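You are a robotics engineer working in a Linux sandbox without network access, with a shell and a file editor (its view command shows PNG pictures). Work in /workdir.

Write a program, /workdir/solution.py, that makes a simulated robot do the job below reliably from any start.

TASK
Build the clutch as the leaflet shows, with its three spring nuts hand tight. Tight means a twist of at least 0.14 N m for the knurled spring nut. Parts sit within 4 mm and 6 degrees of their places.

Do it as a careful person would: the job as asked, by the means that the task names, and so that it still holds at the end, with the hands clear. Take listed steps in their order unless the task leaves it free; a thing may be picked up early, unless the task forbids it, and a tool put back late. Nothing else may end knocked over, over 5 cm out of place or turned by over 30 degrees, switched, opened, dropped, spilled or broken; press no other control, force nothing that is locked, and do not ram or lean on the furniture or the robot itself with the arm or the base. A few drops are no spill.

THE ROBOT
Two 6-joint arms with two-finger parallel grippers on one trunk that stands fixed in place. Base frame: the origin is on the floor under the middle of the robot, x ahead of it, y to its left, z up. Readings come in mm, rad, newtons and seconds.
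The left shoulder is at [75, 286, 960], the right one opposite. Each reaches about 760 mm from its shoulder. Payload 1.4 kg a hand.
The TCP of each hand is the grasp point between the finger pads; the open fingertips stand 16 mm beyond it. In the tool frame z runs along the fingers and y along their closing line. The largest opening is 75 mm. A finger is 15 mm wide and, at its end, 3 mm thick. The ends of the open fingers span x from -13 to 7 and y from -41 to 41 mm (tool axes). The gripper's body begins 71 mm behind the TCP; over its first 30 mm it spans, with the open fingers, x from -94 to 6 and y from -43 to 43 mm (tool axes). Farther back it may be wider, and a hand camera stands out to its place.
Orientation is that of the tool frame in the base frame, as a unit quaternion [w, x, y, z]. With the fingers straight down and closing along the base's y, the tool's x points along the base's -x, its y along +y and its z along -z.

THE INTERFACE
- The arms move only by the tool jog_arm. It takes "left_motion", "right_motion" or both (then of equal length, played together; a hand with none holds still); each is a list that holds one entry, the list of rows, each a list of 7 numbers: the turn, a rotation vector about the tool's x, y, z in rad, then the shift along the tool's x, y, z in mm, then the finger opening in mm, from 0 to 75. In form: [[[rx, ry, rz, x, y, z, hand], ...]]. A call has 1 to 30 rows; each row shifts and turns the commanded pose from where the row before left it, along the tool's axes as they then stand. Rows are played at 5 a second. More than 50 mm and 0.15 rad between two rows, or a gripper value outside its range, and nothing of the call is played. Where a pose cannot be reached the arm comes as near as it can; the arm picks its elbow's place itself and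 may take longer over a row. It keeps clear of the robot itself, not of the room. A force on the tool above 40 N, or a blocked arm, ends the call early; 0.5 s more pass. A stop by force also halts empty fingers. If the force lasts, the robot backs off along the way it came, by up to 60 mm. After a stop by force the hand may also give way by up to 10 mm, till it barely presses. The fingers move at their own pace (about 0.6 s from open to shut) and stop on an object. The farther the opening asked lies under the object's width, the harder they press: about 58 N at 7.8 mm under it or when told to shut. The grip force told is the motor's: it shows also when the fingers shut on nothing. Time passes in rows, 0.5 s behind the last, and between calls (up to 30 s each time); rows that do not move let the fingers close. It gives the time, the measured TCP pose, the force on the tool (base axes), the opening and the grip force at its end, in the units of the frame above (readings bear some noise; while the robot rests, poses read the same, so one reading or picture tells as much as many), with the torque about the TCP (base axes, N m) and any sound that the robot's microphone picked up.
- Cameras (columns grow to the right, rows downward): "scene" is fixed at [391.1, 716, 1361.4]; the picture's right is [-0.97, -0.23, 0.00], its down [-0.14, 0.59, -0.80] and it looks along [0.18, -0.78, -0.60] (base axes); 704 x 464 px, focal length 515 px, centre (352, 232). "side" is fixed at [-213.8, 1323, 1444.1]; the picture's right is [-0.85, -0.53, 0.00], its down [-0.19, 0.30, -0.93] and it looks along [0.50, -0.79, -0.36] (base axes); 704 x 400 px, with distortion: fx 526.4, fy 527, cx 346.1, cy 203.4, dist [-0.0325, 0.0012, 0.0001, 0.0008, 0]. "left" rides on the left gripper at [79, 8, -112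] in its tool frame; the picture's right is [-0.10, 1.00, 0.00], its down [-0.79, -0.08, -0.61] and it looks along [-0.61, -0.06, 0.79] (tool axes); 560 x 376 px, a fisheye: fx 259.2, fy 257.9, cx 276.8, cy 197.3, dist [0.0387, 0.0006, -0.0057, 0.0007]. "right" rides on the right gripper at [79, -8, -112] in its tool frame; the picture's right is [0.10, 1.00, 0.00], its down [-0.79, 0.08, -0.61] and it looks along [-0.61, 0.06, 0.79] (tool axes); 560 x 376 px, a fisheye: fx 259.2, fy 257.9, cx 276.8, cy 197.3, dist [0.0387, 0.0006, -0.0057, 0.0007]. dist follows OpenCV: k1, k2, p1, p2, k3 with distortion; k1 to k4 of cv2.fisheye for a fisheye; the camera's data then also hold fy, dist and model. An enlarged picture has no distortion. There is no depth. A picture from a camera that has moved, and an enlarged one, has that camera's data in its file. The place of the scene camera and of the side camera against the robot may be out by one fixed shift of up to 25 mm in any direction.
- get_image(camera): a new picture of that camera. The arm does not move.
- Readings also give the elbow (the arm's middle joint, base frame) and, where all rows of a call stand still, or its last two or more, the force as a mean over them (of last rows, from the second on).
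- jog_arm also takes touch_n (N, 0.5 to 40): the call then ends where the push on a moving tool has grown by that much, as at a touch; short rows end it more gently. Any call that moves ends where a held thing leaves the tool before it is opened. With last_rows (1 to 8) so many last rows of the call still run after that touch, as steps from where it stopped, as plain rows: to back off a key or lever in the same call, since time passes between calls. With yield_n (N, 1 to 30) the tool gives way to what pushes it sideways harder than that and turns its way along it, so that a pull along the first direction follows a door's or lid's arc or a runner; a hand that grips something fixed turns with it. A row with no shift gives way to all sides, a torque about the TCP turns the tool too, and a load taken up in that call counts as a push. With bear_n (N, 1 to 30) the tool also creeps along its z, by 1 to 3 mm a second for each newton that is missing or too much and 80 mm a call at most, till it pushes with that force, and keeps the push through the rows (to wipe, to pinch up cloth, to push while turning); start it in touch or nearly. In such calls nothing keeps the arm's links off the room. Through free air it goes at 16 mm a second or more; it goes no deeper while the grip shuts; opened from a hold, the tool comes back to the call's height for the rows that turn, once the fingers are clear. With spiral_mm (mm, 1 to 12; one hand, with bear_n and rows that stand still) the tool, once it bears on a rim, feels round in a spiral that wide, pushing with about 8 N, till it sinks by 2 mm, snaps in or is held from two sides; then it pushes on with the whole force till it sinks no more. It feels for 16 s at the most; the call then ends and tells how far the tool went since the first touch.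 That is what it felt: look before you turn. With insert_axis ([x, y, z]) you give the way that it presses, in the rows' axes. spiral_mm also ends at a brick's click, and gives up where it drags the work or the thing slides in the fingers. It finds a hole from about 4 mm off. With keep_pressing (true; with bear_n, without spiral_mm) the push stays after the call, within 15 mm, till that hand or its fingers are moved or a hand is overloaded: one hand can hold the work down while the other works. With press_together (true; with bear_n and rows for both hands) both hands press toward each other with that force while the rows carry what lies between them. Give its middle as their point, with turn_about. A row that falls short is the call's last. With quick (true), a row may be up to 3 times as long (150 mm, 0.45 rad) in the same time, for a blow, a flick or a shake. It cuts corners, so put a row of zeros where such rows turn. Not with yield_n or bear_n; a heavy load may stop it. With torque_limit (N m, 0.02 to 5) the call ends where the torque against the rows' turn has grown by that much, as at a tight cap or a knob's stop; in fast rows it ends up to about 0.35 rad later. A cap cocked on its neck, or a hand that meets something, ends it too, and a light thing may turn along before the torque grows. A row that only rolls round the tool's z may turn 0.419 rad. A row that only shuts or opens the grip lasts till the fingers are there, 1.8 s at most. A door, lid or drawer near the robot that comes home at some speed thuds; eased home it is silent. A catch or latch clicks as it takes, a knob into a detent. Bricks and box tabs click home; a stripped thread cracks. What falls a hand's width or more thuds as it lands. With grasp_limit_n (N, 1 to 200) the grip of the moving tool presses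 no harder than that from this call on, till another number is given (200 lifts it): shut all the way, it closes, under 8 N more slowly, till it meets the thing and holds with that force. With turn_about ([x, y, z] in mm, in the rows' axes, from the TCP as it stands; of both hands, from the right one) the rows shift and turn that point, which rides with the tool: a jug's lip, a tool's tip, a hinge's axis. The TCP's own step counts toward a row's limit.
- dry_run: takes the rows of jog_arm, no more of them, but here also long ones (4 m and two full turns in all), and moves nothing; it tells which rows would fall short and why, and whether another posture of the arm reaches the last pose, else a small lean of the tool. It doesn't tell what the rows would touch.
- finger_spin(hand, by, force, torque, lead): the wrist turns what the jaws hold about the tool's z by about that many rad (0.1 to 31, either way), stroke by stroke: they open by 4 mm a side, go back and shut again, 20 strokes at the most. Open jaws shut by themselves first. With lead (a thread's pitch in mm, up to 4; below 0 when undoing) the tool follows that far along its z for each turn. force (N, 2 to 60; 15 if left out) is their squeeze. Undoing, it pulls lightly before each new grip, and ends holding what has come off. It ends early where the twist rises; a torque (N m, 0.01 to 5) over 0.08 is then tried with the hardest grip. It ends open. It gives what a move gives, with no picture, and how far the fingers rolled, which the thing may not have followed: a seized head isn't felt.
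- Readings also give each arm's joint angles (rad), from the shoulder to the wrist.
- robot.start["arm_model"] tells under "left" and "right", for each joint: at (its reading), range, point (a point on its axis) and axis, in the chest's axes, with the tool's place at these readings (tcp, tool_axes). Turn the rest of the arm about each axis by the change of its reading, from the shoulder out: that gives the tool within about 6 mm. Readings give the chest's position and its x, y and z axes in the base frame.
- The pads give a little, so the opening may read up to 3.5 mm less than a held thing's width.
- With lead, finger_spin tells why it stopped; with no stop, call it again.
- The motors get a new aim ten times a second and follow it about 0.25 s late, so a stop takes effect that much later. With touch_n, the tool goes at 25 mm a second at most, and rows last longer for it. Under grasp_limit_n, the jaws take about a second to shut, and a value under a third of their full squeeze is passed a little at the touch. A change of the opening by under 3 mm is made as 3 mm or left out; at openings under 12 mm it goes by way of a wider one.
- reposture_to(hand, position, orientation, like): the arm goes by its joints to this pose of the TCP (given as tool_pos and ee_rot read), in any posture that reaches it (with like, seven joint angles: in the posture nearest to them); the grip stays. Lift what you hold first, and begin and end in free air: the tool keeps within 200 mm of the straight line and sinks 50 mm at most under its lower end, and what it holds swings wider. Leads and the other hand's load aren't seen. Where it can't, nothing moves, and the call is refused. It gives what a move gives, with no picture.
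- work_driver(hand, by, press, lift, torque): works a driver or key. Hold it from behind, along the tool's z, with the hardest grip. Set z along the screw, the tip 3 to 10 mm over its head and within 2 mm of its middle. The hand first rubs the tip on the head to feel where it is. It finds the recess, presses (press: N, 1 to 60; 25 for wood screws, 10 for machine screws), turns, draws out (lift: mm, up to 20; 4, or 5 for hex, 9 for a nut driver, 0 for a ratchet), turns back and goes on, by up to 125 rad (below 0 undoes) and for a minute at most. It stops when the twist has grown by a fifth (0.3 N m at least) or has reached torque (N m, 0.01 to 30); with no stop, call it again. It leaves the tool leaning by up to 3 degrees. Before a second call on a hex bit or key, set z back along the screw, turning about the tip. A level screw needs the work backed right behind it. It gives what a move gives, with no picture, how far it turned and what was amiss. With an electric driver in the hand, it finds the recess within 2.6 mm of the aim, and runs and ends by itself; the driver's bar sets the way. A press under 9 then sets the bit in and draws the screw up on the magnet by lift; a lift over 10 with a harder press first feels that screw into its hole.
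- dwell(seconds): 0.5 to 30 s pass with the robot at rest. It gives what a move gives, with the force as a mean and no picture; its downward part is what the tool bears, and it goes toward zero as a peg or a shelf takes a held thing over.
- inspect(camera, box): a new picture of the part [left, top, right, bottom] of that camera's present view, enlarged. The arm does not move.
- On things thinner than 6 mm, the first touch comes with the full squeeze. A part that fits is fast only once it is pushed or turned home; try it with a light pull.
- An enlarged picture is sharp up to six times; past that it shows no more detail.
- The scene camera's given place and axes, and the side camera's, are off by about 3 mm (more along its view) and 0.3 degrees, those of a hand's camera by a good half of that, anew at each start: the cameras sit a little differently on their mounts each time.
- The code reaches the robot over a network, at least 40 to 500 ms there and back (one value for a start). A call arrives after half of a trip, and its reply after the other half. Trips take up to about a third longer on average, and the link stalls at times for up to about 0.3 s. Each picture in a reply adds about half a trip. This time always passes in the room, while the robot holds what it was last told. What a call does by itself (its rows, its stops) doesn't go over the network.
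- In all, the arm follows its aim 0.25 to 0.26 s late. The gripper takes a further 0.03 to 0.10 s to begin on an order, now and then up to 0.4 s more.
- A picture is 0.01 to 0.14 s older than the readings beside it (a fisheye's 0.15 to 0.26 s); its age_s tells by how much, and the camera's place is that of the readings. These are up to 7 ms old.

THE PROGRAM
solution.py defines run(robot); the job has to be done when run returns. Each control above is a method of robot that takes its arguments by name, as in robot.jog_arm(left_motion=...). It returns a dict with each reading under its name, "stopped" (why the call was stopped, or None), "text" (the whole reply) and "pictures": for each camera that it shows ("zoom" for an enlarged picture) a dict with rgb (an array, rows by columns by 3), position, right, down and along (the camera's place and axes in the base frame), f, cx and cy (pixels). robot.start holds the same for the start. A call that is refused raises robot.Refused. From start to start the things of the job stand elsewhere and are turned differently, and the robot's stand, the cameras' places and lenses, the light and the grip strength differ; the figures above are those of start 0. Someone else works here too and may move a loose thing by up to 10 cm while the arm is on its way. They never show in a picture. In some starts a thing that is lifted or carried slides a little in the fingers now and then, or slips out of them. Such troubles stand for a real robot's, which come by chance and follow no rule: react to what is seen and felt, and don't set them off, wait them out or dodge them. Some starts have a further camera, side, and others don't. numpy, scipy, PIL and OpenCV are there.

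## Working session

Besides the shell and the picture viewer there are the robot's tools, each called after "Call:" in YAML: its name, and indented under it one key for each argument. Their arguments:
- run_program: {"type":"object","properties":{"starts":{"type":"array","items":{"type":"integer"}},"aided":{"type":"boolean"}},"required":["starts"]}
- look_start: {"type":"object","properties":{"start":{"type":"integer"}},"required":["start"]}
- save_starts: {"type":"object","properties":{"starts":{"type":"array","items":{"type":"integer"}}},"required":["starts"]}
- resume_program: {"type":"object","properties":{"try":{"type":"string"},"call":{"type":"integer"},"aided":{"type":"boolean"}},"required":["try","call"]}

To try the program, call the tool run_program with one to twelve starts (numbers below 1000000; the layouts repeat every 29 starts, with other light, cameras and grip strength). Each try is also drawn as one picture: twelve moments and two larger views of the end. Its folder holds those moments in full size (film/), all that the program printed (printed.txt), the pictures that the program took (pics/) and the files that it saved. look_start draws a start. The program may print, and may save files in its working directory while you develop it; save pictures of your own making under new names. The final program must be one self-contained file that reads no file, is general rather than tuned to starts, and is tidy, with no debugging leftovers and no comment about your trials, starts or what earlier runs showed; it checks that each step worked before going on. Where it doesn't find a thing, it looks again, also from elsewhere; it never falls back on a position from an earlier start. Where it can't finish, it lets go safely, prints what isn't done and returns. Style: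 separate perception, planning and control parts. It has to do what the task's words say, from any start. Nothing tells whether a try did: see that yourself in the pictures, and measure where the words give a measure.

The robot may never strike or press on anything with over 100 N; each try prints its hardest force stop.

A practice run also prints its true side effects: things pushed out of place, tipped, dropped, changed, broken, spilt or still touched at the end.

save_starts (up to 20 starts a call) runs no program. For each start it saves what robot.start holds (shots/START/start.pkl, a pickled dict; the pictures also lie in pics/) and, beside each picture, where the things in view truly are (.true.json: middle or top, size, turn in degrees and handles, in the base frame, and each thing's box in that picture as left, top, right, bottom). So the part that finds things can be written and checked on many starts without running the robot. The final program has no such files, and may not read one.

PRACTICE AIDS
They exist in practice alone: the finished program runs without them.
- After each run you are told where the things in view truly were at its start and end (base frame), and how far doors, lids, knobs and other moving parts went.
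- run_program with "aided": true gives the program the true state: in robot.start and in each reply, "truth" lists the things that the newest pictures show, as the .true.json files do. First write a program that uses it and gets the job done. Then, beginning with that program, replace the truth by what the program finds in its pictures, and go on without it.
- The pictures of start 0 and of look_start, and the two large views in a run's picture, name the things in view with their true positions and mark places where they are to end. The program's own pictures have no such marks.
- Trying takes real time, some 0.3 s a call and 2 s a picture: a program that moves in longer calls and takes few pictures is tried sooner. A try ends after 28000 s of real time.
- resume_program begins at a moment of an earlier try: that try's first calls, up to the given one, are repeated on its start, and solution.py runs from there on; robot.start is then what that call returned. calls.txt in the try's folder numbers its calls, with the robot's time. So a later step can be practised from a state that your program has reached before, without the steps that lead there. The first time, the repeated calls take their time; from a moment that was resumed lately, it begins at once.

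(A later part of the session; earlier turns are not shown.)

```bash
cd /workdir && cat src/j_job.py
```

```text
from i_work import *


# ======================================================================================
# THE JOB
# ======================================================================================
class Hopeless(Exception):
    """The job cannot be finished."""


class Job:
    def __init__(self, robot):
        self.rig = Rig(robot)
        self.world = World(self.rig.estimator)
        self.scout = Scout(self.rig, self.world)
        self.planner = Planner(self.rig.arms.values(), self.world)
        self.worker = Worker(self.rig, self.world, self.scout, self.planner)
        self.lost_at = None

    def choose(self, shape):
        """The handiest loose part of a shape; the bench is searched if one was lost or none is known."""
        world, near, self.lost_at = self.world, self.lost_at, None
        known = any(thing.shape is shape for thing in world.loose)
        if near is not None or not known:
            self.scout.search([shape], near, rounds=1 if known else 3)
        things = [thing for thing in world.loose if thing.shape is shape]
        if not things:
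            raise Hopeless(f"no {shape.name} was found")
        return min(things, key=lambda thing: (not world.on_clutch(thing), thing.failures,
                                              world.rest_height(thing) is None, -thing.middle[1]))

    @staticmethod
    def guesses(shape, seat, release):
        """Poses that a part may have after it was let go: in its seat, stuck at the entry, or jammed askew."""
        home = frame(seat[:3, 3], rot_z(yaw_of(release)))
        rise = max(min(ENTRIES[shape][0], release[2, 3]) - seat[2, 3], 3.0)
        poses = [home, shifted(home, rise * UP)]
        if shape in PLATES:
            poses += [turned(shifted(home, rise / 2 * UP), rise / 115 * heading(a)) for a in np.arange(6) * np.pi / 3]
        if shape is SPRING:
            poses += [home @ frame(R=rot_z(a)) for a in rad([120, -120])]
        return poses

    def confirm(self, arm, thing, seat, release):
        """The pose in the basket of a part that has left the hand there; it must be in its seat."""
        world, shape, pose = self.world, thing.shape, None
        world.forget(thing)
        for aside in (0, 45, -45):
            found = self.scout.find_seated(arm, shape, self.guesses(shape, seat, release), aside)
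            tell("seated", world, thing, world.basket @ seat)  # DEV
            if at_home(found, seat):
                return found
            pose = pose if found is None else found
        if pose is None:
            raise Lost(f"the {shape.name} is not in its seat", world.basket[:3, 3])
        thing.pose = world.basket @ pose
        world.loose.append(thing)
        raise Trouble(f"the {shape.name} has not gone home")

    def screw_down(self, nut, pose):
        """Run a nut down its stud and tighten it, until it is both tight and seen to be down."""
        seat = frame([*pose[:2, 3], NUT_SEAT])
        for _ in range(4):
            nut.pose = self.world.basket @ frame([*seat[:2, 3], pose[2, 3]])
            try:
                arm, tool, stroke = self.worker.run_down(nut)
                tight = self.worker.tighten(arm, tool, nut.pose[:3, 3], stroke)
            except Trouble as trouble:
                log("TROUBLE", trouble)  # DEV
                arm, tight = self.scout.nearest_arm(nut.middle), False
            self.worker.withdraw()
            self.world.forget(nut)
            pose = self.scout.find_seated(arm, NUT, [shifted(seat, h * UP) for h in (0, 3, 6)], 0)
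            log("TIGHT", tight)  # DEV
            if pose is None:
                raise Lost("a nut has come off its stud", nut.middle)
            if tight and abs(pose[2, 3] - NUT_SEAT) < 1.2:
                return seat
        raise Hopeless("a nut does not go down its stud")

    def try_part(self, thing, seat):
        """Move a part once, into its seat or to where it can be gripped better."""
        world, shape = self.world, thing.shape
        self.scout.study(thing)
        move, rest = self.planner.next_move(thing, seat)
        if move is None:
            raise Trouble(f"the {shape.name} cannot be gripped")
        log("MOVE", shape.name, fpose(thing.pose), move.arm.name, "cost", move.cost, "pitch %.0f" % deg(np.arccos(-move.pick.tool[2, 2])), "rest", rest is not None and fpose(rest))  # DEV
        self.worker.pick(move, thing)
        if rest is not None:
            return self.worker.put_down(move.arm, thing, move.grip.width, rest)
        try:
            release = self.worker.insert(move.arm, thing, move.grip.width, seat)
        except Lost:
            release = inv(world.basket) @ world.part
            if norm((release - seat)[:2, 3]) > 12:
                raise
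            self.worker.withdraw()
        pose = self.confirm(move.arm, thing, seat, release)
        if shape is NUT:
            seat = pose = self.screw_down(thing, frame([*seat[:2, 3], pose[2, 3]]))
        world.built.append((shape, frame([*pose[:2, 3], seat[2, 3]], rot_z(yaw_of(pose)))))

    def recover(self, thing, trouble):
        """Free the hands after a step went wrong, and note where to look for a part that was lost."""
        for _ in range(3):
            log("TROUBLE", trouble)  # DEV
            if isinstance(trouble, Lost):
                self.world.forget(thing)
                self.lost_at = trouble.place
            try:
                for arm in self.rig.arms.values():
                    if arm.load:
                        self.worker.unload(arm, thing)
                return self.worker.withdraw()
            except Trouble as further:
                trouble = further
        raise Hopeless(str(trouble))

    def fit_next(self):
        count = len(self.world.built)
        for _ in range(12):
            thing = None
            try:
                thing = self.choose(LEAFLET[count])
                self.try_part(thing, self.planner.seat(thing.shape))
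            except Trouble as trouble:
                if thing:
                    thing.failures += 1
                self.recover(thing, trouble)
            if len(self.world.built) > count:
                return
        raise Hopeless(f"the {LEAFLET[count].name} could not be fitted")

    def assemble(self):
        while len(self.world.built) < len(LEAFLET):
            checkpoint(self, len(self.world.built))  # DEV
            self.fit_next()

    def clear_hands(self):
        for arm in self.rig.arms.values():
            try:
                arm.park()
            except Trouble as trouble:
                print(trouble)


def run(robot):
    job = Job(robot)
    try:
        job.scout.survey()
        log("SURVEYED", "missing", [s.name for s in job.world.missing(KINDS)])  # DEV
        job.assemble()
    except (Trouble, Hopeless) as trouble:
        log("GAVE UP", trouble)  # DEV
        left = collections.Counter(shape.name for shape in LEAFLET[len(job.world.built):])
        print(f"Not done, as {trouble}. Not fitted:", ", ".join(f"{count} x {name}" for name, count in left.items()))
    job.clear_hands()
```

```bash
cd /workdir && cat src/a_geom.py src/d_arm.py
```

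```text
import collections
import contextlib
import functools
import itertools

import cv2
import numpy as np
from scipy.spatial import ConvexHull, cKDTree
from scipy.spatial.transform import Rotation

# ======================================================================================
# GEOMETRY: poses are 4 x 4 matrices, lengths are mm, angles are rad unless named deg
# ======================================================================================
UP = np.array([0.0, 0.0, 1.0])
rad, deg = np.radians, np.degrees


def unit(v):
    v = np.asarray(v, float)
    return v / np.maximum(np.linalg.norm(v, axis=-1, keepdims=True), 1e-12)


def norm(v):
    return float(np.linalg.norm(v))


def rot(vector):
    return cv2.Rodrigues(np.asarray(vector, float).reshape(3, 1).copy())[0]


def rotvec(R):
    return Rotation.from_matrix(R).as_rotvec()


def rot_z(angle):
    return rot([0.0, 0.0, angle])


def frame(p=(0.0, 0.0, 0.0), R=None):
    T = np.eye(4)
    T[:3, 3] = p
    if R is not None:
        T[:3, :3] = R
    return T


def frames(p, R):
    T = np.zeros(np.broadcast_shapes(np.shape(p)[:-1], np.shape(R)[:-2]) + (4, 4))
    T[..., :3, :3], T[..., :3, 3], T[..., 3, 3] = R, p, 1.0
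    return T


def inv(T):
    return frame(-T[:3, :3].T @ T[:3, 3], T[:3, :3].T)


def apply(T, points):
    return np.asarray(points, float) @ T[:3, :3].T + T[:3, 3]


def shifted(T, d):
    return frame(T[:3, 3] + d, T[:3, :3])


def turned(T, vector, pivot=None):
    """T turned by a rotation vector of the parent frame about a point (its origin by default)."""
    pivot = T[:3, 3] if pivot is None else np.asarray(pivot, float)
    R = rot(vector)
    return frame(pivot + R @ (T[:3, 3] - pivot), R @ T[:3, :3])


def nudged(T, step):
    """T shifted by step[:3] and turned by step[3:] about its origin, along the parent's axes."""
    return frame(T[:3, 3] + step[:3], rot(step[3:]) @ T[:3, :3])


def offset(A, B):
    """The step that nudges B into A."""
    return np.r_[A[:3, 3] - B[:3, 3], rotvec(A[:3, :3] @ B[:3, :3].T)]


def small_offset(A, B):
    R = A[:3, :3] @ B[:3, :3].T
    return np.r_[A[:3, 3] - B[:3, 3], (R[2, 1] - R[1, 2]) / 2, (R[0, 2] - R[2, 0]) / 2, (R[1, 0] - R[0, 1]) / 2]


def wrap(angle, period=2 * np.pi):
    return (angle + period / 2) % period - period / 2


def yaw_of(T):
    return float(np.arctan2(T[1, 0] - T[0, 1], T[0, 0] + T[1, 1]))


def angle_between(a, b):
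    return float(np.arctan2(norm(np.cross(a, b)), np.dot(a, b)))


def tilt_of(T):
    return angle_between(T[:3, 2], UP)


def swing(a, b):
    """The shortest rotation vector that takes direction a to direction b."""
    return unit(np.cross(a, b)) * angle_between(a, b)


def heading(angle):
    return np.array([np.cos(angle), np.sin(angle), 0.0])


def skew(v):
    return np.array([[0, -v[2], v[1]], [v[2], 0, -v[0]], [-v[1], v[0], 0.0]])
from c_vision import *


# ======================================================================================
# ARM MODEL: kinematics, and a filter that learns how the readings err
# ======================================================================================
MOVING_JOINTS = [0, 1, 3, 4, 5, 6]


class Kinematics:
    def __init__(self, model, chest):
        self.home = np.array(model["at"])[MOVING_JOINTS]
        self.limits = np.array(model["range"])[MOVING_JOINTS].T
        self.points = apply(chest, np.array(model["point"])[MOVING_JOINTS])
        self.axes = unit(np.array(model["axis"])[MOVING_JOINTS]) @ chest[:3, :3].T
        self.tool = chest @ frame(model["tcp"], Rotation.from_matrix(np.array(model["tool_axes"]).T).as_matrix())
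        self.base = self.points[0]
        mirrored = np.sign(self.axes[0, 2])
        self.signs = np.array([mirrored, 1, 1, 1, mirrored, mirrored])
        outward, roll_axis = np.cross(self.axes[1], UP), mirrored * self.axes[5]
        wrist = self.points[5] + roll_axis * ((self.points[4] - self.points[5]) @ roll_axis)
        self.wrist, self.roll_axis = apply(inv(self.tool), wrist), roll_axis @ self.tool[:3, :3]
        self.shoulder = np.array([(self.points[1] - self.base) @ outward, self.points[1][2]])
        self.links = [norm(b - a) for a, b in zip(self.points[1:4], [*self.points[2:4], wrist])]
        self.zero = self.home - self.angles(self.tool)[0]

    def chain(self, q):
        """The tool's pose with each joint's axis and a point on it."""
        R, t = np.eye(3), np.zeros(3)
        axes, points = np.empty((6, 3)), np.empty((6, 3))
        for i in range(6):
            axes[i], points[i] = R @ self.axes[i], R @ self.points[i] + t
            R = R @ rot(self.axes[i] * (q[i] - self.home[i]))
            t = points[i] - R @ self.points[i]
        return frame(t, R) @ self.tool, axes, points

    def forward(self, q):
        return self.chain(q)[0]

    def jacobian(self, q):
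        T, axes, points = self.chain(q)
        return T, np.vstack([np.cross(axes, T[:3, 3] - points).T, axes.T])

    def angles(self, poses):
        """The angles between the links for tool poses, and the length that the arm has to spare."""
        R = poses[..., :3, :3]
        wrist, roll_axis = R @ self.wrist + poses[..., :3, 3], R @ self.roll_axis
        away = wrist - self.base
        azimuth = np.arctan2(away[..., 1], away[..., 0])
        outward = np.stack([np.cos(azimuth), np.sin(azimuth), 0 * azimuth], -1)
        side = np.cross(UP, outward)
        lean = np.arctan2(-(roll_axis * outward).sum(-1), -roll_axis[..., 2]) + np.pi
        upper, fore, last = self.links
        r = np.hypot(away[..., 0], away[..., 1]) - self.shoulder[0] - last * np.sin(lean)
        z = wrist[..., 2] - self.shoulder[1] - last * np.cos(lean)
        span = np.hypot(r, z)
        bend = np.arccos(np.clip((span ** 2 - upper ** 2 - fore ** 2) / (2 * upper * fore), -1, 1))
        rise = np.arctan2(r, z) - np.arctan2(fore * np.sin(bend), upper + fore * np.cos(bend))
        yaw_axis = unit(np.cross(side, roll_axis))
        roll = np.arctan2((np.cross(yaw_axis, R[..., 0]) * roll_axis).sum(-1), (yaw_axis * R[..., 0]).sum(-1))
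        yaw = -np.arcsin(np.clip((roll_axis * side).sum(-1), -1, 1))
        angles = np.stack([azimuth, rise, bend, wrap(lean - rise - bend), yaw, roll], -1)
        return angles * self.signs, upper + fore - span

    def solve(self, poses):
        """Joint angles for tool poses, and the length to spare (below zero where the arm is too short)."""
        angles, spare = self.angles(poses)
        return angles + self.zero, spare

    def margin(self, q, spare):
        """How far (rad) postures are from a joint's stop or from the stretched arm."""
        return np.minimum(np.minimum(q - self.limits[0], self.limits[1] - q).min(-1), spare / 150.0)

    def skeleton(self, q):
        """Points along the links and the gripper."""
        T, _, points = self.chain(q)
        path = [*points[1:4], *apply(T, [self.wrist, (-44, 0, -80), (0, 0, 0), (0, 0, -110), (85, 0, -115)])]
        return np.vstack([np.linspace(a, b, 5) for a, b in zip(path, path[1:])])


class ArmErrors:
    """How an arm's true pose departs from its reading, as a function of a parameter vector.

    The joints' offsets turn the tool but leave its position true in one posture. Where they are large,
    positions are also read out of scale and less steadily."""

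    JOINT, SAG, GAIN, PLAY, BASE, TOOL, MOUNT, LOCAL = (slice(6 * i, 6 * i + 6) for i in range(8))
    SCALE = slice(48, 51)
    SIGMA = np.r_[rad([0.6, 0.6, 0.6, 4.0, 3.0, 3.5]), rad([0.01, 0.6, 0.6, 1.5, 1.0, 0.01]), rad([0.3] * 6),
                  rad([0.1, 0.01, 0.01, 0.02, 0.08, 0.1]), [4.0] * 3, rad([0.3, 0.7, 0.3]), [2.0] * 3,
                  rad([0.2, 0.2, 0.5]), [2.2] * 3, rad([0.15] * 3), [0.6] * 3, rad([0.12] * 3), [0.004] * 3]
    TRUE_POSTURE = rad(np.array([0.0, 25.0, 80.0, 75.0, 90.0, 0.0]))
    TYPICAL = np.array([0.5, 0.6, 1.3, 0.7, 1.57, 0.0])
    TYPICAL_LOAD = np.array([0.0, -1.8, -1.1, -0.3, 0.0, 0.0])

    def __init__(self, kinematics):
        self.kinematics = kinematics
        self.posture = None
        tool, J = kinematics.jacobian(self.TRUE_POSTURE)
        self.true_wrist, self.levers = apply(tool, kinematics.wrist), J[:3]

    def slack(self, x, q):
        """Roughly, the true joint angles less their readings."""
        return x[self.JOINT] + x[self.GAIN] * (q - self.TYPICAL) + x[self.SAG] * self.TYPICAL_LOAD

    def excess(self, x):
        """By how many mm the joints' offsets weigh more than is usual."""
        return max(norm(self.levers @ x[self.JOINT]) - 15.0, 0.0)

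    def shift(self, x, poses):
        wrist = poses[..., :3, :3] @ self.kinematics.wrist + poses[..., :3, 3]
        return x[self.BASE][:3] - self.levers @ x[self.JOINT] + self.excess(x) * x[self.SCALE] * (wrist - self.true_wrist)

    def wander(self, x):
        """The standard deviations of the parameters, of which PLAY and LOCAL keep changing."""
        sigma = self.SIGMA.copy()
        sigma[self.LOCAL][:3] += 0.07 * self.excess(x)
        return sigma

    def tool(self, x, q, read):
        if self.posture is None or (self.posture[0] != q).any():
            nominal, J = self.kinematics.jacobian(q)
            weight_arm = nominal[:3, :3] @ [-44.0, 0.0, -120.0]
            self.posture = q.copy(), inv(nominal), (J[2] + weight_arm[1] * J[3] - weight_arm[0] * J[4]) / 300.0
        _, back, load = self.posture
        bent = q + x[self.JOINT] + x[self.PLAY] + x[self.SAG] * load + x[self.GAIN] * (q - self.TYPICAL)
        T = self.kinematics.forward(bent) @ back @ read @ nudged(np.eye(4), x[self.TOOL])
        T = shifted(turned(T, x[self.BASE][3:], self.kinematics.base), self.shift(x, read))
        return nudged(T, x[self.LOCAL])


class Estimator:
    """A Kalman filter over the errors of the arms and cameras, and the poses of the fixtures and of one part."""

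    FIXED_SIGMA = np.r_[[14.0] * 3, rad([0.35] * 3)]
    THINGS = (BASKET.name, PLATE_TRAY.name, PARTS_TRAY.name, "part")

    def __init__(self, kinematics):
        self.errors = {name: ArmErrors(k) for name, k in kinematics.items()}
        sigmas = {"left": ArmErrors.SIGMA, "right": ArmErrors.SIGMA, "scene": self.FIXED_SIGMA,
                  "side": self.FIXED_SIGMA, **{thing: np.ones(6) for thing in self.THINGS}}
        ends = np.cumsum([len(s) for s in sigmas.values()])
        self.index = {name: np.arange(end - len(s), end) for (name, s), end in zip(sigmas.items(), ends)}
        self.x = np.zeros(ends[-1])
        self.P = np.diag(np.concatenate(list(sigmas.values())) ** 2)
        self.reference = {thing: np.eye(4) for thing in self.THINGS}
        self.holder = None

    def state(self, name, x=None):
        return (self.x if x is None else x)[self.index[name]]

    def tool(self, name, q, read, x=None):
        return self.errors[name].tool(self.state(name, x), q, read)

    def mount(self, name, nominal, x=None):
        return nudged(nominal, self.state(name, x)[ArmErrors.MOUNT])

    def camera(self, view, x=None):
        if view.camera in self.errors:
            return self.tool(view.camera, view.q, view.read_tool, x) @ self.mount(view.camera, view.mount, x)
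        return nudged(view.read_pose, self.state(view.camera, x))

    def local(self, thing, x=None):
        """A thing's pose in the room or, for a held part, in the tool's frame."""
        return nudged(self.reference[thing], self.state(thing, x))

    def pose(self, thing, x=None):
        if thing == "part" and self.holder:
            return self.tool(self.holder.name, self.holder.q, self.holder.read, x) @ self.local(thing, x)
        return self.local(thing, x)

    def sources(self, thing):
        return {thing, self.holder.name} if thing == "part" and self.holder else {thing}

    def jacobian(self, function, names):
        """How a pose that depends on the named groups of states moves and turns with them."""
        H, here = np.zeros((6, len(self.x))), function(self.x)
        for i in np.concatenate([self.index[name] for name in names]):
            x = self.x.copy()
            x[i] += 1e-5
            H[:, i] = small_offset(function(x), here) * 1e5
        return H

    def sighting(self, view, expected, names):
        """How the pose at which a thing shows in a view changes with the states."""
        held_still = self.camera(view)
        return self.jacobian(lambda x: held_still @ inv(self.camera(view, x)) @ expected(x), {view.camera, *names})

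    def doubt(self, view, thing):
        """The covariance of the pose at which a tracked thing, or a thing at a given pose, will show in a view."""
        if isinstance(thing, str):
            H = self.sighting(view, lambda x: self.pose(thing, x), self.sources(thing))
        else:
            H = self.sighting(view, lambda x: thing, ())
        return H @ self.P @ H.T

    def track(self, thing, pose, covariance):
        index = self.index[thing]
        self.reference[thing], self.x[index] = pose, 0.0
        self.P[index] = self.P[:, index] = 0.0
        self.loosen(thing, covariance)
        if thing == "part":
            self.holder = None

    def loosen(self, thing, covariance):
        self.P[np.ix_(self.index[thing], self.index[thing])] += covariance

    def distrust(self, camera):
        """Put a surprise down to an error of a hand's pose that holds only around its present posture."""
        if camera in self.errors:
            index = self.index[camera][ArmErrors.LOCAL]
            self.P[np.ix_(index, index)] += spread(3.0, 0.5)

    def hand_over(self, arm):
        """From now on the part rides with an arm, or (None) stays where it is."""
        index, names = self.index["part"], self.sources("part") | ({arm.name} if arm else set())

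        def anew(x):
            pose = self.pose("part", x)
            return inv(self.tool(arm.name, arm.q, arm.read, x)) @ pose if arm else pose
        F = np.eye(len(self.x))
        F[index] = self.jacobian(anew, names)
        self.reference["part"], self.holder = anew(self.x), arm
        self.x[index] = 0.0
        self.P = F @ self.P @ F.T

    def travelled(self, name, distance, joint_travel):
        """An arm's local error fades as it moves, and the play in a joint shifts as that joint turns."""
        sigma = self.errors[name].wander(self.state(name))
        for group, kept in ((ArmErrors.LOCAL, np.full(6, np.exp(-distance / 150.0))),
                            (ArmErrors.PLAY, np.exp(-np.abs(joint_travel) / rad(0.25)))):
            index = self.index[name][group]
            self.x[index] *= kept
            self.P[index] *= kept[:, None]
            self.P[:, index] *= kept
            self.P[index, index] += (1 - kept ** 2) * sigma[group] ** 2

    def absorb(self, view, fit, expected, names, slack, gate=np.inf):
        """Learn from a fit that should have had the expected pose, unless it is too far off; view and fit follow."""
        spread_of_fit = np.linalg.inv(fit.information + np.diag([1e-3] * 3 + [3.0] * 3))
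        relative = inv(view.pose) @ fit.pose
        pull = np.clip(spread_of_fit @ fit.pull, *np.outer([-1, 1], [5, 5, 5, 0.1, 0.1, 0.1]))
        start = self.x.copy()
        for _ in range(2):
            H = self.sighting(view, expected, names)
            innovation = offset(self.camera(view) @ relative, expected(self.x)) + pull + H @ (self.x - start)
            weight = np.linalg.inv(H @ self.P @ H.T + spread_of_fit + slack)
            self.last_surprise = innovation @ weight @ innovation  # DEV
            if innovation @ weight @ innovation > gate:
                self.x = start
                return False
            gain = self.P @ H.T @ weight
            self.x = start + gain @ innovation
            if np.abs(innovation[:3]).max() < 3 and np.abs(innovation[3:]).max() < 0.015:
                break
        self.P = self.P - gain @ H @ self.P
        self.P = (self.P + self.P.T) / 2
        view.pose = self.camera(view)
        fit.pose = view.pose @ relative
        return True

    def see(self, view, thing, shape, fit, gate=np.inf):
        """Learn from a fit of a tracked thing. A small thing tells little about its distance and its lean."""
        sight = fit.pose[:3, 3] - view.eye
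        blur = max(0.08, 0.35 / view.scale_at(fit.pose[:3, 3])) / min(shape.radius, 70.0)
        slack = spread(0.1, deg(blur))
        slack[:3, :3] += max(blur, 0.02 * (shape.radius < 30)) ** 2 * np.outer(sight, sight)
        if shape is SPRING:
            slack += spread([0, 0, 1.5], [0, 0, 20], fit.pose[:3, :3])
        if not shape.period:
            self.reference[thing] = self.reference[thing] @ frame(R=rot_z(yaw_of(inv(self.pose(thing)) @ fit.pose)))
        return self.absorb(view, fit, lambda x: self.pose(thing, x), self.sources(thing), slack, gate)

    def see_fingers(self, view, fit):
        self.absorb(view, fit, lambda x: self.tool(view.camera, view.q, view.read_tool, x), (), spread(0.1, 0.1))
```

```bash
cd /workdir && cat src/e_world.py
```

```text
from d_arm import *
from dev import *  # DEV


# ======================================================================================
# PERCEPTION 2: what is where on the bench
# ======================================================================================
class Thing:
    def __init__(self, shape, pose):
        self.shape, self.pose = shape, pose
        self.failures, self.ribs = 0, 0.0

    @property
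    def middle(self):
        return self.shape.middle(self.pose)


class World:
    """The fixtures (basket and trays), the loose parts and the parts built in so far."""

    def __init__(self, estimator):
        self.estimator = estimator
        self.fixtures, self.loose, self.built = [], [], []
        self.followed = None

    @property
    def basket(self):
        return self.estimator.pose(BASKET.name)

    @property
    def part(self):
        return self.estimator.pose("part")

    def solids(self, but=None):
        """Shapes with their poses, all but one fixture or loose thing."""
        basket = self.basket
        return ([(shape, self.estimator.pose(shape.name)) for shape in self.fixtures if shape is not but]
                + [(shape, basket @ seat) for shape, seat in self.built]
                + [(thing.shape, self.part if thing is self.followed else thing.pose)
                   for thing in self.loose if thing is not but])

    def missing(self, shapes):
        """Those of some shapes of which not every piece is accounted for."""
        known = [thing.shape for thing in self.loose] + [shape for shape, _ in self.built]
        return [shape for shape in shapes if known.count(shape) < LEAFLET.count(shape)]

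    def floor(self, points):
        """The height of the bench, tray, stand or clutch under points; rails, pegs and thin walls do not count."""
        heights = np.full(np.shape(points)[:-1], TABLE_Z)
        for shape, pose in self.solids()[:len(self.fixtures) + len(self.built)]:
            local = apply(inv(pose), points)[..., :2]
            r = np.linalg.norm(local, axis=-1)
            tops = [((np.abs(local) < half[:2]).all(-1), middle[2] + half[2]) for middle, half in shape.boxes[:1]]
            tops += [((r0 <= r) & (r < r1), top) for _, r0, r1, _, top, _ in shape.solids if r1 - r0 > 10]
            for under, top in tops:
                heights = np.maximum(heights, under * (pose[2, 3] + top))
        return heights

    def bench(self):
        """The corners of the part of the bench top that the job has to itself."""
        trays = [self.estimator.pose(shape.name) for shape in self.fixtures if shape is not BASKET]
        return np.vstack([apply(pose, list(itertools.product((-190, 175), (-260, 260), [0]))) for pose in trays])

    def on_bench(self, point):
        corners = self.bench()[:, :2]
        return bool(((corners.min(0) < point[:2]) & (point[:2] < corners.max(0))).all())

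    def on_clutch(self, thing):
        return norm((thing.middle - self.basket[:3, 3])[:2]) < 62.0 + thing.shape.radius / 2

    def rests(self, but=None):
        """The places on the trays' rails that no part takes up."""
        parts = [(shape, pose) for shape, pose in self.solids(but) if shape not in self.fixtures]
        rests = [p for tray in self.fixtures if tray is not BASKET for p in apply(self.estimator.pose(tray.name), tray.rests)]
        return [p for p in rests if all(norm((p - shape.middle(pose))[:2]) > 66 + shape.radius for shape, pose in parts)]

    def rest_height(self, thing):
        """The height of the floor or rails on which a thing stands level, or None if it lies or leans."""
        floor, most = float(self.floor(thing.middle)), 2.5 if thing.shape in PLATES else 8.0
        for height in (floor, TRAY_Z + 9.0)[:1 + (thing.shape in PLATES)]:
            if tilt_of(thing.pose) < rad(most) and abs(thing.pose[2, 3] - height) < 3.0:
                return height
        return None

    def follow(self, thing):
        """Have the filter track a loose thing."""
        self.unfollow()
        height, spin = self.rest_height(thing), 3.0 if thing.shape.period else 0.1
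        if height is None:
            covariance = spread(3.0, 0) + spread(0, [5, 5, spin], thing.pose[:3, :3])
        else:
            thing.pose = frame([*thing.pose[:2, 3], height], rot_z(yaw_of(thing.pose)))
            covariance = spread([3, 3, 0.25], [0.2, 0.2, spin])
        self.estimator.track("part", thing.pose, covariance)
        self.followed = thing

    def unfollow(self):
        if self.followed:
            self.followed.pose = self.part
        self.followed = self.estimator.holder = None

    def forget(self, thing):
        if thing is self.followed:
            self.unfollow()
        self.loose = [other for other in self.loose if other is not thing]

    def assume_hanging(self):
        """Take the held plate to hang by its faces from the fingertips."""
        holder = self.estimator.holder
        below = PAD + 50.0 * unit((-UP @ holder.pose[:3, :3]) * [1, 0, 1])
        self.estimator.track("part", frame(below, rot([np.pi / 2, 0, 0])), spread([8, 1, 8], [2, 10, 2]))
        self.estimator.holder = holder

    def slip(self, shift, turn_deg):
        """The covariance of the followed part's own pose after a slip in the fingers, or a knock."""
        pose = self.estimator.local("part")
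        pivot = PAD if self.estimator.holder else self.followed.shape.middle(pose)
        carry = lever(pose[:3, 3] - pivot)
        return carry @ spread(shift, turn_deg) @ carry.T

    def leeway(self, name):
        """How much farther than the filter expects a tracked thing may be off, as a covariance along the room's axes."""
        holder = self.estimator.holder
        if name != "part":
            return spread(6.0, 1.0)
        if not holder:
            return self.slip(3.0, 4.0)
        axes = np.kron(np.eye(2), holder.pose[:3, :3])
        return axes @ self.slip([2.5, 1.0, 2.5], [3, 8, 3]) @ axes.T

    def sight(self, view, thing, least=0.45):
        """Fit a fixture or the followed thing where it is expected in a view, and learn from that.

        Tell whether it is there, or None if too little of it would show."""
        if view is None:
            return None
        estimator = self.estimator
        name, shape = ("part", thing.shape) if thing is self.followed else (thing.name, thing)
        view.pose, expected, solids = estimator.camera(view), estimator.pose(name), self.solids(but=thing)
        doubt, guesses = estimator.doubt(view, name) + spread(0.3, 0.1 if shape.radius > 30 else 0.5), [expected]
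        if shape is SPRING:
            doubt += spread(0, [0, 0, 90], expected[:3, :3])
            guesses += [expected @ frame(R=rot_z(a)) for a in rad([120, -120])]
        fit = locate(view, shape, expected, doubt, solids, guesses, good=0.62)
        if fit.quality < (0.62 if name == "part" else 0.55) and view.camera in estimator.errors:
            wider = locate(view, shape, expected, doubt + self.leeway(name), solids, guesses, good=0.62)
            fit = wider if wider.quality > fit.quality + 0.08 else fit
        seen = fit.quality > least and fit.count > 30
        note = (snap(f"{view.camera}_{shape.name}", view, [(shape, fit.pose)], blockers=solids), view.camera, shape.name.split()[-1], "q", fit.quality, fit.count, "innov", fmt(offset(shape.untwisted(fit.pose, expected), expected)))  # DEV
        if name == "part": keep(f"{note[0][1:]}_{view.camera}", view, shape=shape.name, pose=fit.pose, expected=expected, doubt=doubt, q=fit.quality, held=estimator.holder and estimator.holder.pose, solids=[(s.name, p) for s, p in solids])  # DEV
        if seen and shape is NUT and not estimator.holder:
            thing.ribs += ribs_offset(view, fit.pose)
            note += ("ribs", ribs_offset(view, fit.pose), thing.ribs)  # DEV
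        if seen and not estimator.see(view, name, shape, fit, gate=30.0):
            note += ("SLIP %.0f" % estimator.last_surprise,)  # DEV
            if name == "part":
                estimator.loosen(name, self.slip(2.5, 5.0))
            else:
                estimator.distrust(view.camera)
            estimator.see(view, name, shape, fit)
        log(*note, "sur %.0f" % estimator.last_surprise if seen else "UNSEEN")  # DEV
        return seen or (None if len(view.outline(shape, expected, solids)[0]) < 45 else False)

    def recheck(self, view):
        """Fit the loose things that a view shows anew, and forget those that are no longer there."""
        for thing in list(self.loose):
            if thing is not self.followed and view.shows(thing.shape.bounds(thing.pose), 0.9):
                fit = locate(view, thing.shape, thing.pose, spread([3, 3, 1.5], 2.0), self.solids(but=thing), good=0.6)
                if fit.quality > 0.45:
                    thing.pose = fit.pose
                elif fit.count > 40:
                    log("gone", thing.shape.name, fpose(thing.pose), fit.quality)  # DEV
                    self.forget(thing)

    def discover(self, view, shape, guesses, least):
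        """Take up the best of some guesses at a fixture, if it fits well enough."""
        doubt = self.estimator.doubt(view, guesses[0]) + spread([8, 8, 0.1], [0.01, 0.01, 5])
        best = max((locate(view, shape, guess, doubt, self.solids(but=shape), good=0.5) for guess in guesses),
                   key=lambda fit: fit.quality)
        log(snap(f"{view.camera}_{shape.name}", view, [(shape, best.pose)]), "discover", view.camera, shape.name, "q", best.quality, best.count, fpose(best.pose))  # DEV
        if best.quality < least:
            return False
        level = frame([*best.pose[:2, 3], TABLE_Z], rot_z(yaw_of(best.pose)))
        self.estimator.track(shape.name, level, spread([60, 60, 0.01], [0.001, 0.001, 10]))
        self.estimator.see(view, shape.name, shape, best)
        self.fixtures += [shape] * (shape not in self.fixtures)
        return True


def silhouette(view, points):
    """The convex outline of some points as a mask of the view."""
    mask = np.zeros(view.rgb.shape[:2], np.uint8)
    ahead = points[(points - view.eye) @ view.pose[:3, 2] > 5]
    if len(ahead) > 2:
        cv2.fillConvexPoly(mask, cv2.convexHull(np.clip(view.project(ahead), -9999, 9999).astype(np.int32)), 1)
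    return mask > 0


def strength(departure):
    return np.linalg.norm(departure * np.float32([0.25, 1.3, 1.0]), axis=-1)


class Contrast:
    """Where an enlarged view departs from the bare bench and trays, leaving out what is known to stand there.

    Colours are brightness, redness and blueness on a logarithmic scale, with the bench's grey as zero."""

    WOOD = np.float32([0.0, 0.17, -0.285])

    def __init__(self, view, world):
        self.view, self.scale = view, view.scale_at(view.ground(view.size / 2, TRAY_Z))
        r, g, b = np.moveaxis(np.log(cv2.GaussianBlur(view.rgb.astype(np.float32), (0, 0), 1.2) + 6), -1, 0)
        colour = self.colour = np.dstack([g, r - g, b - g])
        known, boards = np.zeros((2, *g.shape), bool)
        for shape, pose in view.blockers:
            known |= np.any([silhouette(view, apply(pose, piece)) for piece in shape.corners[:6]], 0)
        for shape, pose in world.solids():
            pieces = [silhouette(view, apply(pose, piece)) for piece in shape.pieces]
            if isinstance(shape, Tray):
                boards |= pieces[0]
                pieces = pieces[1:len(shape.boxes)]
            known |= np.any(pieces, 0)
        known, bench = self.grown(known, 2.0), silhouette(view, world.bench())
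        self.strength, most = np.full(g.shape, np.inf), 0
        for ground, hue in ((boards, self.WOOD), (bench & ~boards, 0.0)):
            bare = ~self.grown(~ground, 2.0) & ~known
            if bare.sum() > 500:
                typical = np.median(colour[bare], 0)
                if bare.sum() > most:
                    self.colour, most = colour - typical + hue, bare.sum()
                near = self.grown(ground, 3.0) & bench & ~known
                self.strength[near] = np.minimum(self.strength, strength(self.levelled(colour - typical, bare)))[near]
        self.strength[np.isinf(self.strength)] = 0.0

    def grown(self, mask, mm):
        return cv2.distanceTransform((~mask).astype(np.uint8), cv2.DIST_L2, 3) <= mm * self.scale

    def levelled(self, departure, bare):
        """Colours less the slow changes of light and shade on the bare ground."""
        for width, limit in ((30.0, 0.25), (10.0, 0.12)):
            weight = (bare & (np.linalg.norm(departure[..., 1:], axis=2) < limit)).astype(np.float32)[..., None]
            small = cv2.resize(np.dstack([departure * weight, weight]), None, None, 0.2, 0.2, cv2.INTER_AREA)
            total = cv2.GaussianBlur(small, (0, 0), 0.2 * width * self.scale)
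            departure = departure - cv2.resize(total[..., :3] / (total[..., 3:] + 0.01), tuple(self.view.size))
        return departure

    def kinds(self, mask):
        """The small parts that the colours in a mask allow; brass in a highlight is as pale as steel."""
        light, red, blue = self.colour[mask].T
        bluish, brassy = np.mean(blue - red > 0.18), np.mean(blue < np.minimum(-0.5, -2.0 * red))
        glaring, grey = np.mean((light > 0.15) & (red < 0.11)), np.mean((np.abs(red) < 0.12) & (blue > -0.18))
        brass = brassy > 0.15 or glaring > 0.4
        allowed = {SPRING: bluish > 0.15, CUP: brass, NUT: brass, LIFTER: grey > 0.35 and max(bluish, brassy) < 0.15}
        return [shape for shape in allowed if allowed[shape]]

    def patches(self, least=0.11):
        """The spots and possible kinds of the patches that are wide enough to be parts, the most striking first."""
        found = []
        for threshold in (2.5 * least, least):
            count, labels = cv2.connectedComponents(self.grown(~self.grown(self.strength < threshold, 2.2), 2.2).view(np.uint8))
            for patch in (labels == i for i in range(1, count)):
                if patch.sum() > 50 * self.scale ** 2 and not any((patch & other).any() for other in found):
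                    found.append(patch)
        found.sort(key=lambda patch: -np.median(self.strength[patch]))
        return [(self.view.ground(np.argwhere(patch).mean(0)[::-1] + 0.5, TRAY_Z + 8), self.kinds(patch))
                for patch in found]

    def support(self, shape, pose):
        """How well the colours bear out a small part: its outline stands out, and the strip around it does not."""
        inside = silhouette(self.view, apply(pose, shape.cloud))
        strip = self.grown(inside, 4.0) & ~self.grown(inside, 1.5)
        if not inside.any() or not strip.any() or shape not in self.kinds(inside):
            return -1.0
        return float(np.mean(self.strength[inside] > 0.14) - np.mean(self.strength[strip] > 0.2))


def rested(world, view, pixel, shape, R):
    """The pose, turned by R, in which a shape rests on the floor with its middle at a pixel."""
    pose = frame(R=R)
    middle, bottom = shape.middle(pose), apply(pose, shape.cloud)[:, 2].min()
    heights = TABLE_Z + np.arange(70.0, -1.0, -1.0)
    floors = world.floor(view.ground(pixel, heights + middle[2] - bottom))
    floor = floors[np.argmax(floors >= heights)]
    return shifted(pose, view.ground(pixel, floor + middle[2] - bottom) - middle)


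LYING = {CUP: 83.0, LIFTER: 73.0, SPRING: 90.0, NUT: 90.0}


def attitudes(shape, level):
    """How a small part may rest (standing, or else lying, leaning or upside down), with the doubt in degrees."""
    spins = [rot_z(a) for a in rad([0, 90, 180, 270])] if shape is SPRING else [np.eye(3)]
    if level:
        return [(spin, 2.0) for spin in spins]
    ways = [(LYING[shape], a) for a in range(0, 180 if shape in (SPRING, NUT) else 360, 15 if shape is SPRING else 20)]
    ways += [(22.0, a) for a in range(0, 360, 60)] + [(42.0, a) for a in range(0, 360, 45) if shape is not SPRING]
    ways += [(180.0, 0)] * (shape in (CUP, LIFTER))
    return [(rot_z(rad(a)) @ rot([0, rad(tilt), 0]) @ spin, 10.0) for tilt, a in ways for spin in spins[::2]]


def identify_small(world, view, point, shapes):
    """The small part that best explains what shows at a point of a close view, with its score."""
    contrast = Contrast(view, world)
    pixel, solids, best = view.project(point), world.solids(), (0.0, None)
    for level in (True, False):
        starts = []
        for shape in shapes:
            for R, doubt in attitudes(shape, level):
                pose, match = slide(view, shape, rested(world, view, pixel, shape, R), 12.0, solids)
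                starts.append((match, shape, rested(world, view, view.project(shape.middle(pose)), shape, R), doubt))
        for shape in shapes:
            for _, _, pose, doubt in sorted((s for s in starts if s[1] is shape), key=lambda s: -s[0])[:2 if level else 5]:
                spin = 90.0 if shape is SPRING else 0.1
                covariance = spread([4, 4, 1.2 + 0.15 * doubt], 0) + spread(0, [doubt, doubt, spin], pose[:3, :3])
                fit = refine([view], shape, pose, pose, covariance, solids, WIDE)
                if fit.quality > 0.4:
                    fit = polish(view, shape, fit, pose, covariance, solids)
                score = fit.score + 0.3 * (contrast.support(shape, fit.pose) - 1) - 0.05 * (not level)
                if fit.count > 30 and score > best[0]:
                    best = score, Thing(shape, fit.pose)
        if best[0] > 0.64:
            break
    return best


def plate_rests(world, spots):
    """The poses in which a plate over each of some spots would come to rest on the known things."""
    cloud = np.vstack([apply(pose, shape.cloud) for shape, pose in world.solids()])
    rim = np.array([polar(STEEL.radius, a) for a in np.arange(12) * np.pi / 6])
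    floors, poses = world.floor(spots[:, None] + rim), []
    for spot, floor, near in zip(spots, floors, cKDTree(cloud[:, :2]).query_ball_point(spots[:, :2], STEEL.radius)):
        pose, points = frame(spot), cloud[near] - spot
        for _ in range(2):
            r = np.linalg.norm(np.linalg.solve(pose[:2, :2], points[:, :2].T), axis=0)
            ground = np.c_[rim[:, :2] @ pose[:2, :2].T, floor - spot[2]]
            faces = ConvexHull(np.vstack([points[(r > 43) & (r < STEEL.radius)], ground, -200 * UP])).equations
            faces = faces[faces[:, 2] > 0.01]
            top = faces[np.argmax(faces[:, 3] / faces[:, 2])]
            pose = frame(spot - top[3] / top[2] * UP, rot(swing(UP, top[:3])))
            if top[2] > 0.97:
                break
        poses.append(pose)
    return np.array(poses)


def likeliest_plate(view, field, shape, rests, step_deg):
    """The score and the pose of the best match of a plate at any of some resting poses."""
    scores, poses = matches(view, field, shape, rests, np.arange(0, shape.period, rad(step_deg)))
    return scores.max(), poses[scores.argmax()]


def identify_plate(world, view, point, shapes):
    """The ring or plate that best explains what shows around a point of a close view, with its score."""
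    best, solids = (0.0, None), world.solids()
    rests, field = plate_rests(world, grid(point, (12, 12), 3.0)), view.unexplained(solids, 2.0 * view.scale_at(point))
    for shape in shapes:
        guess = likeliest_plate(view, field, shape, rests, 4.0 if shape is STEEL else 7.5)[1]
        guesses = [guess] + [guess @ frame(R=rot_z(shape.period * k / 3)) for k in (1, 2) if shape is STEEL]
        leaning = [turned(guess, rad(9) * heading(a)) for a in np.arange(6) * np.pi / 3]
        fit = locate(view, shape, guess, spread([5, 5, 6], [7, 7, 5]), solids, guesses + leaning, good=0.6)
        score = fit.quality - 0.1 * (shape is STEEL)
        twice = any(other is shape and norm((pose - fit.pose)[:3, 3]) < 5 for other, pose in solids)
        if fit.count > 100 and score > best[0] and world.on_bench(fit.pose[:3, 3]) and not twice:
            best = score, Thing(shape, fit.pose)
    return best
```

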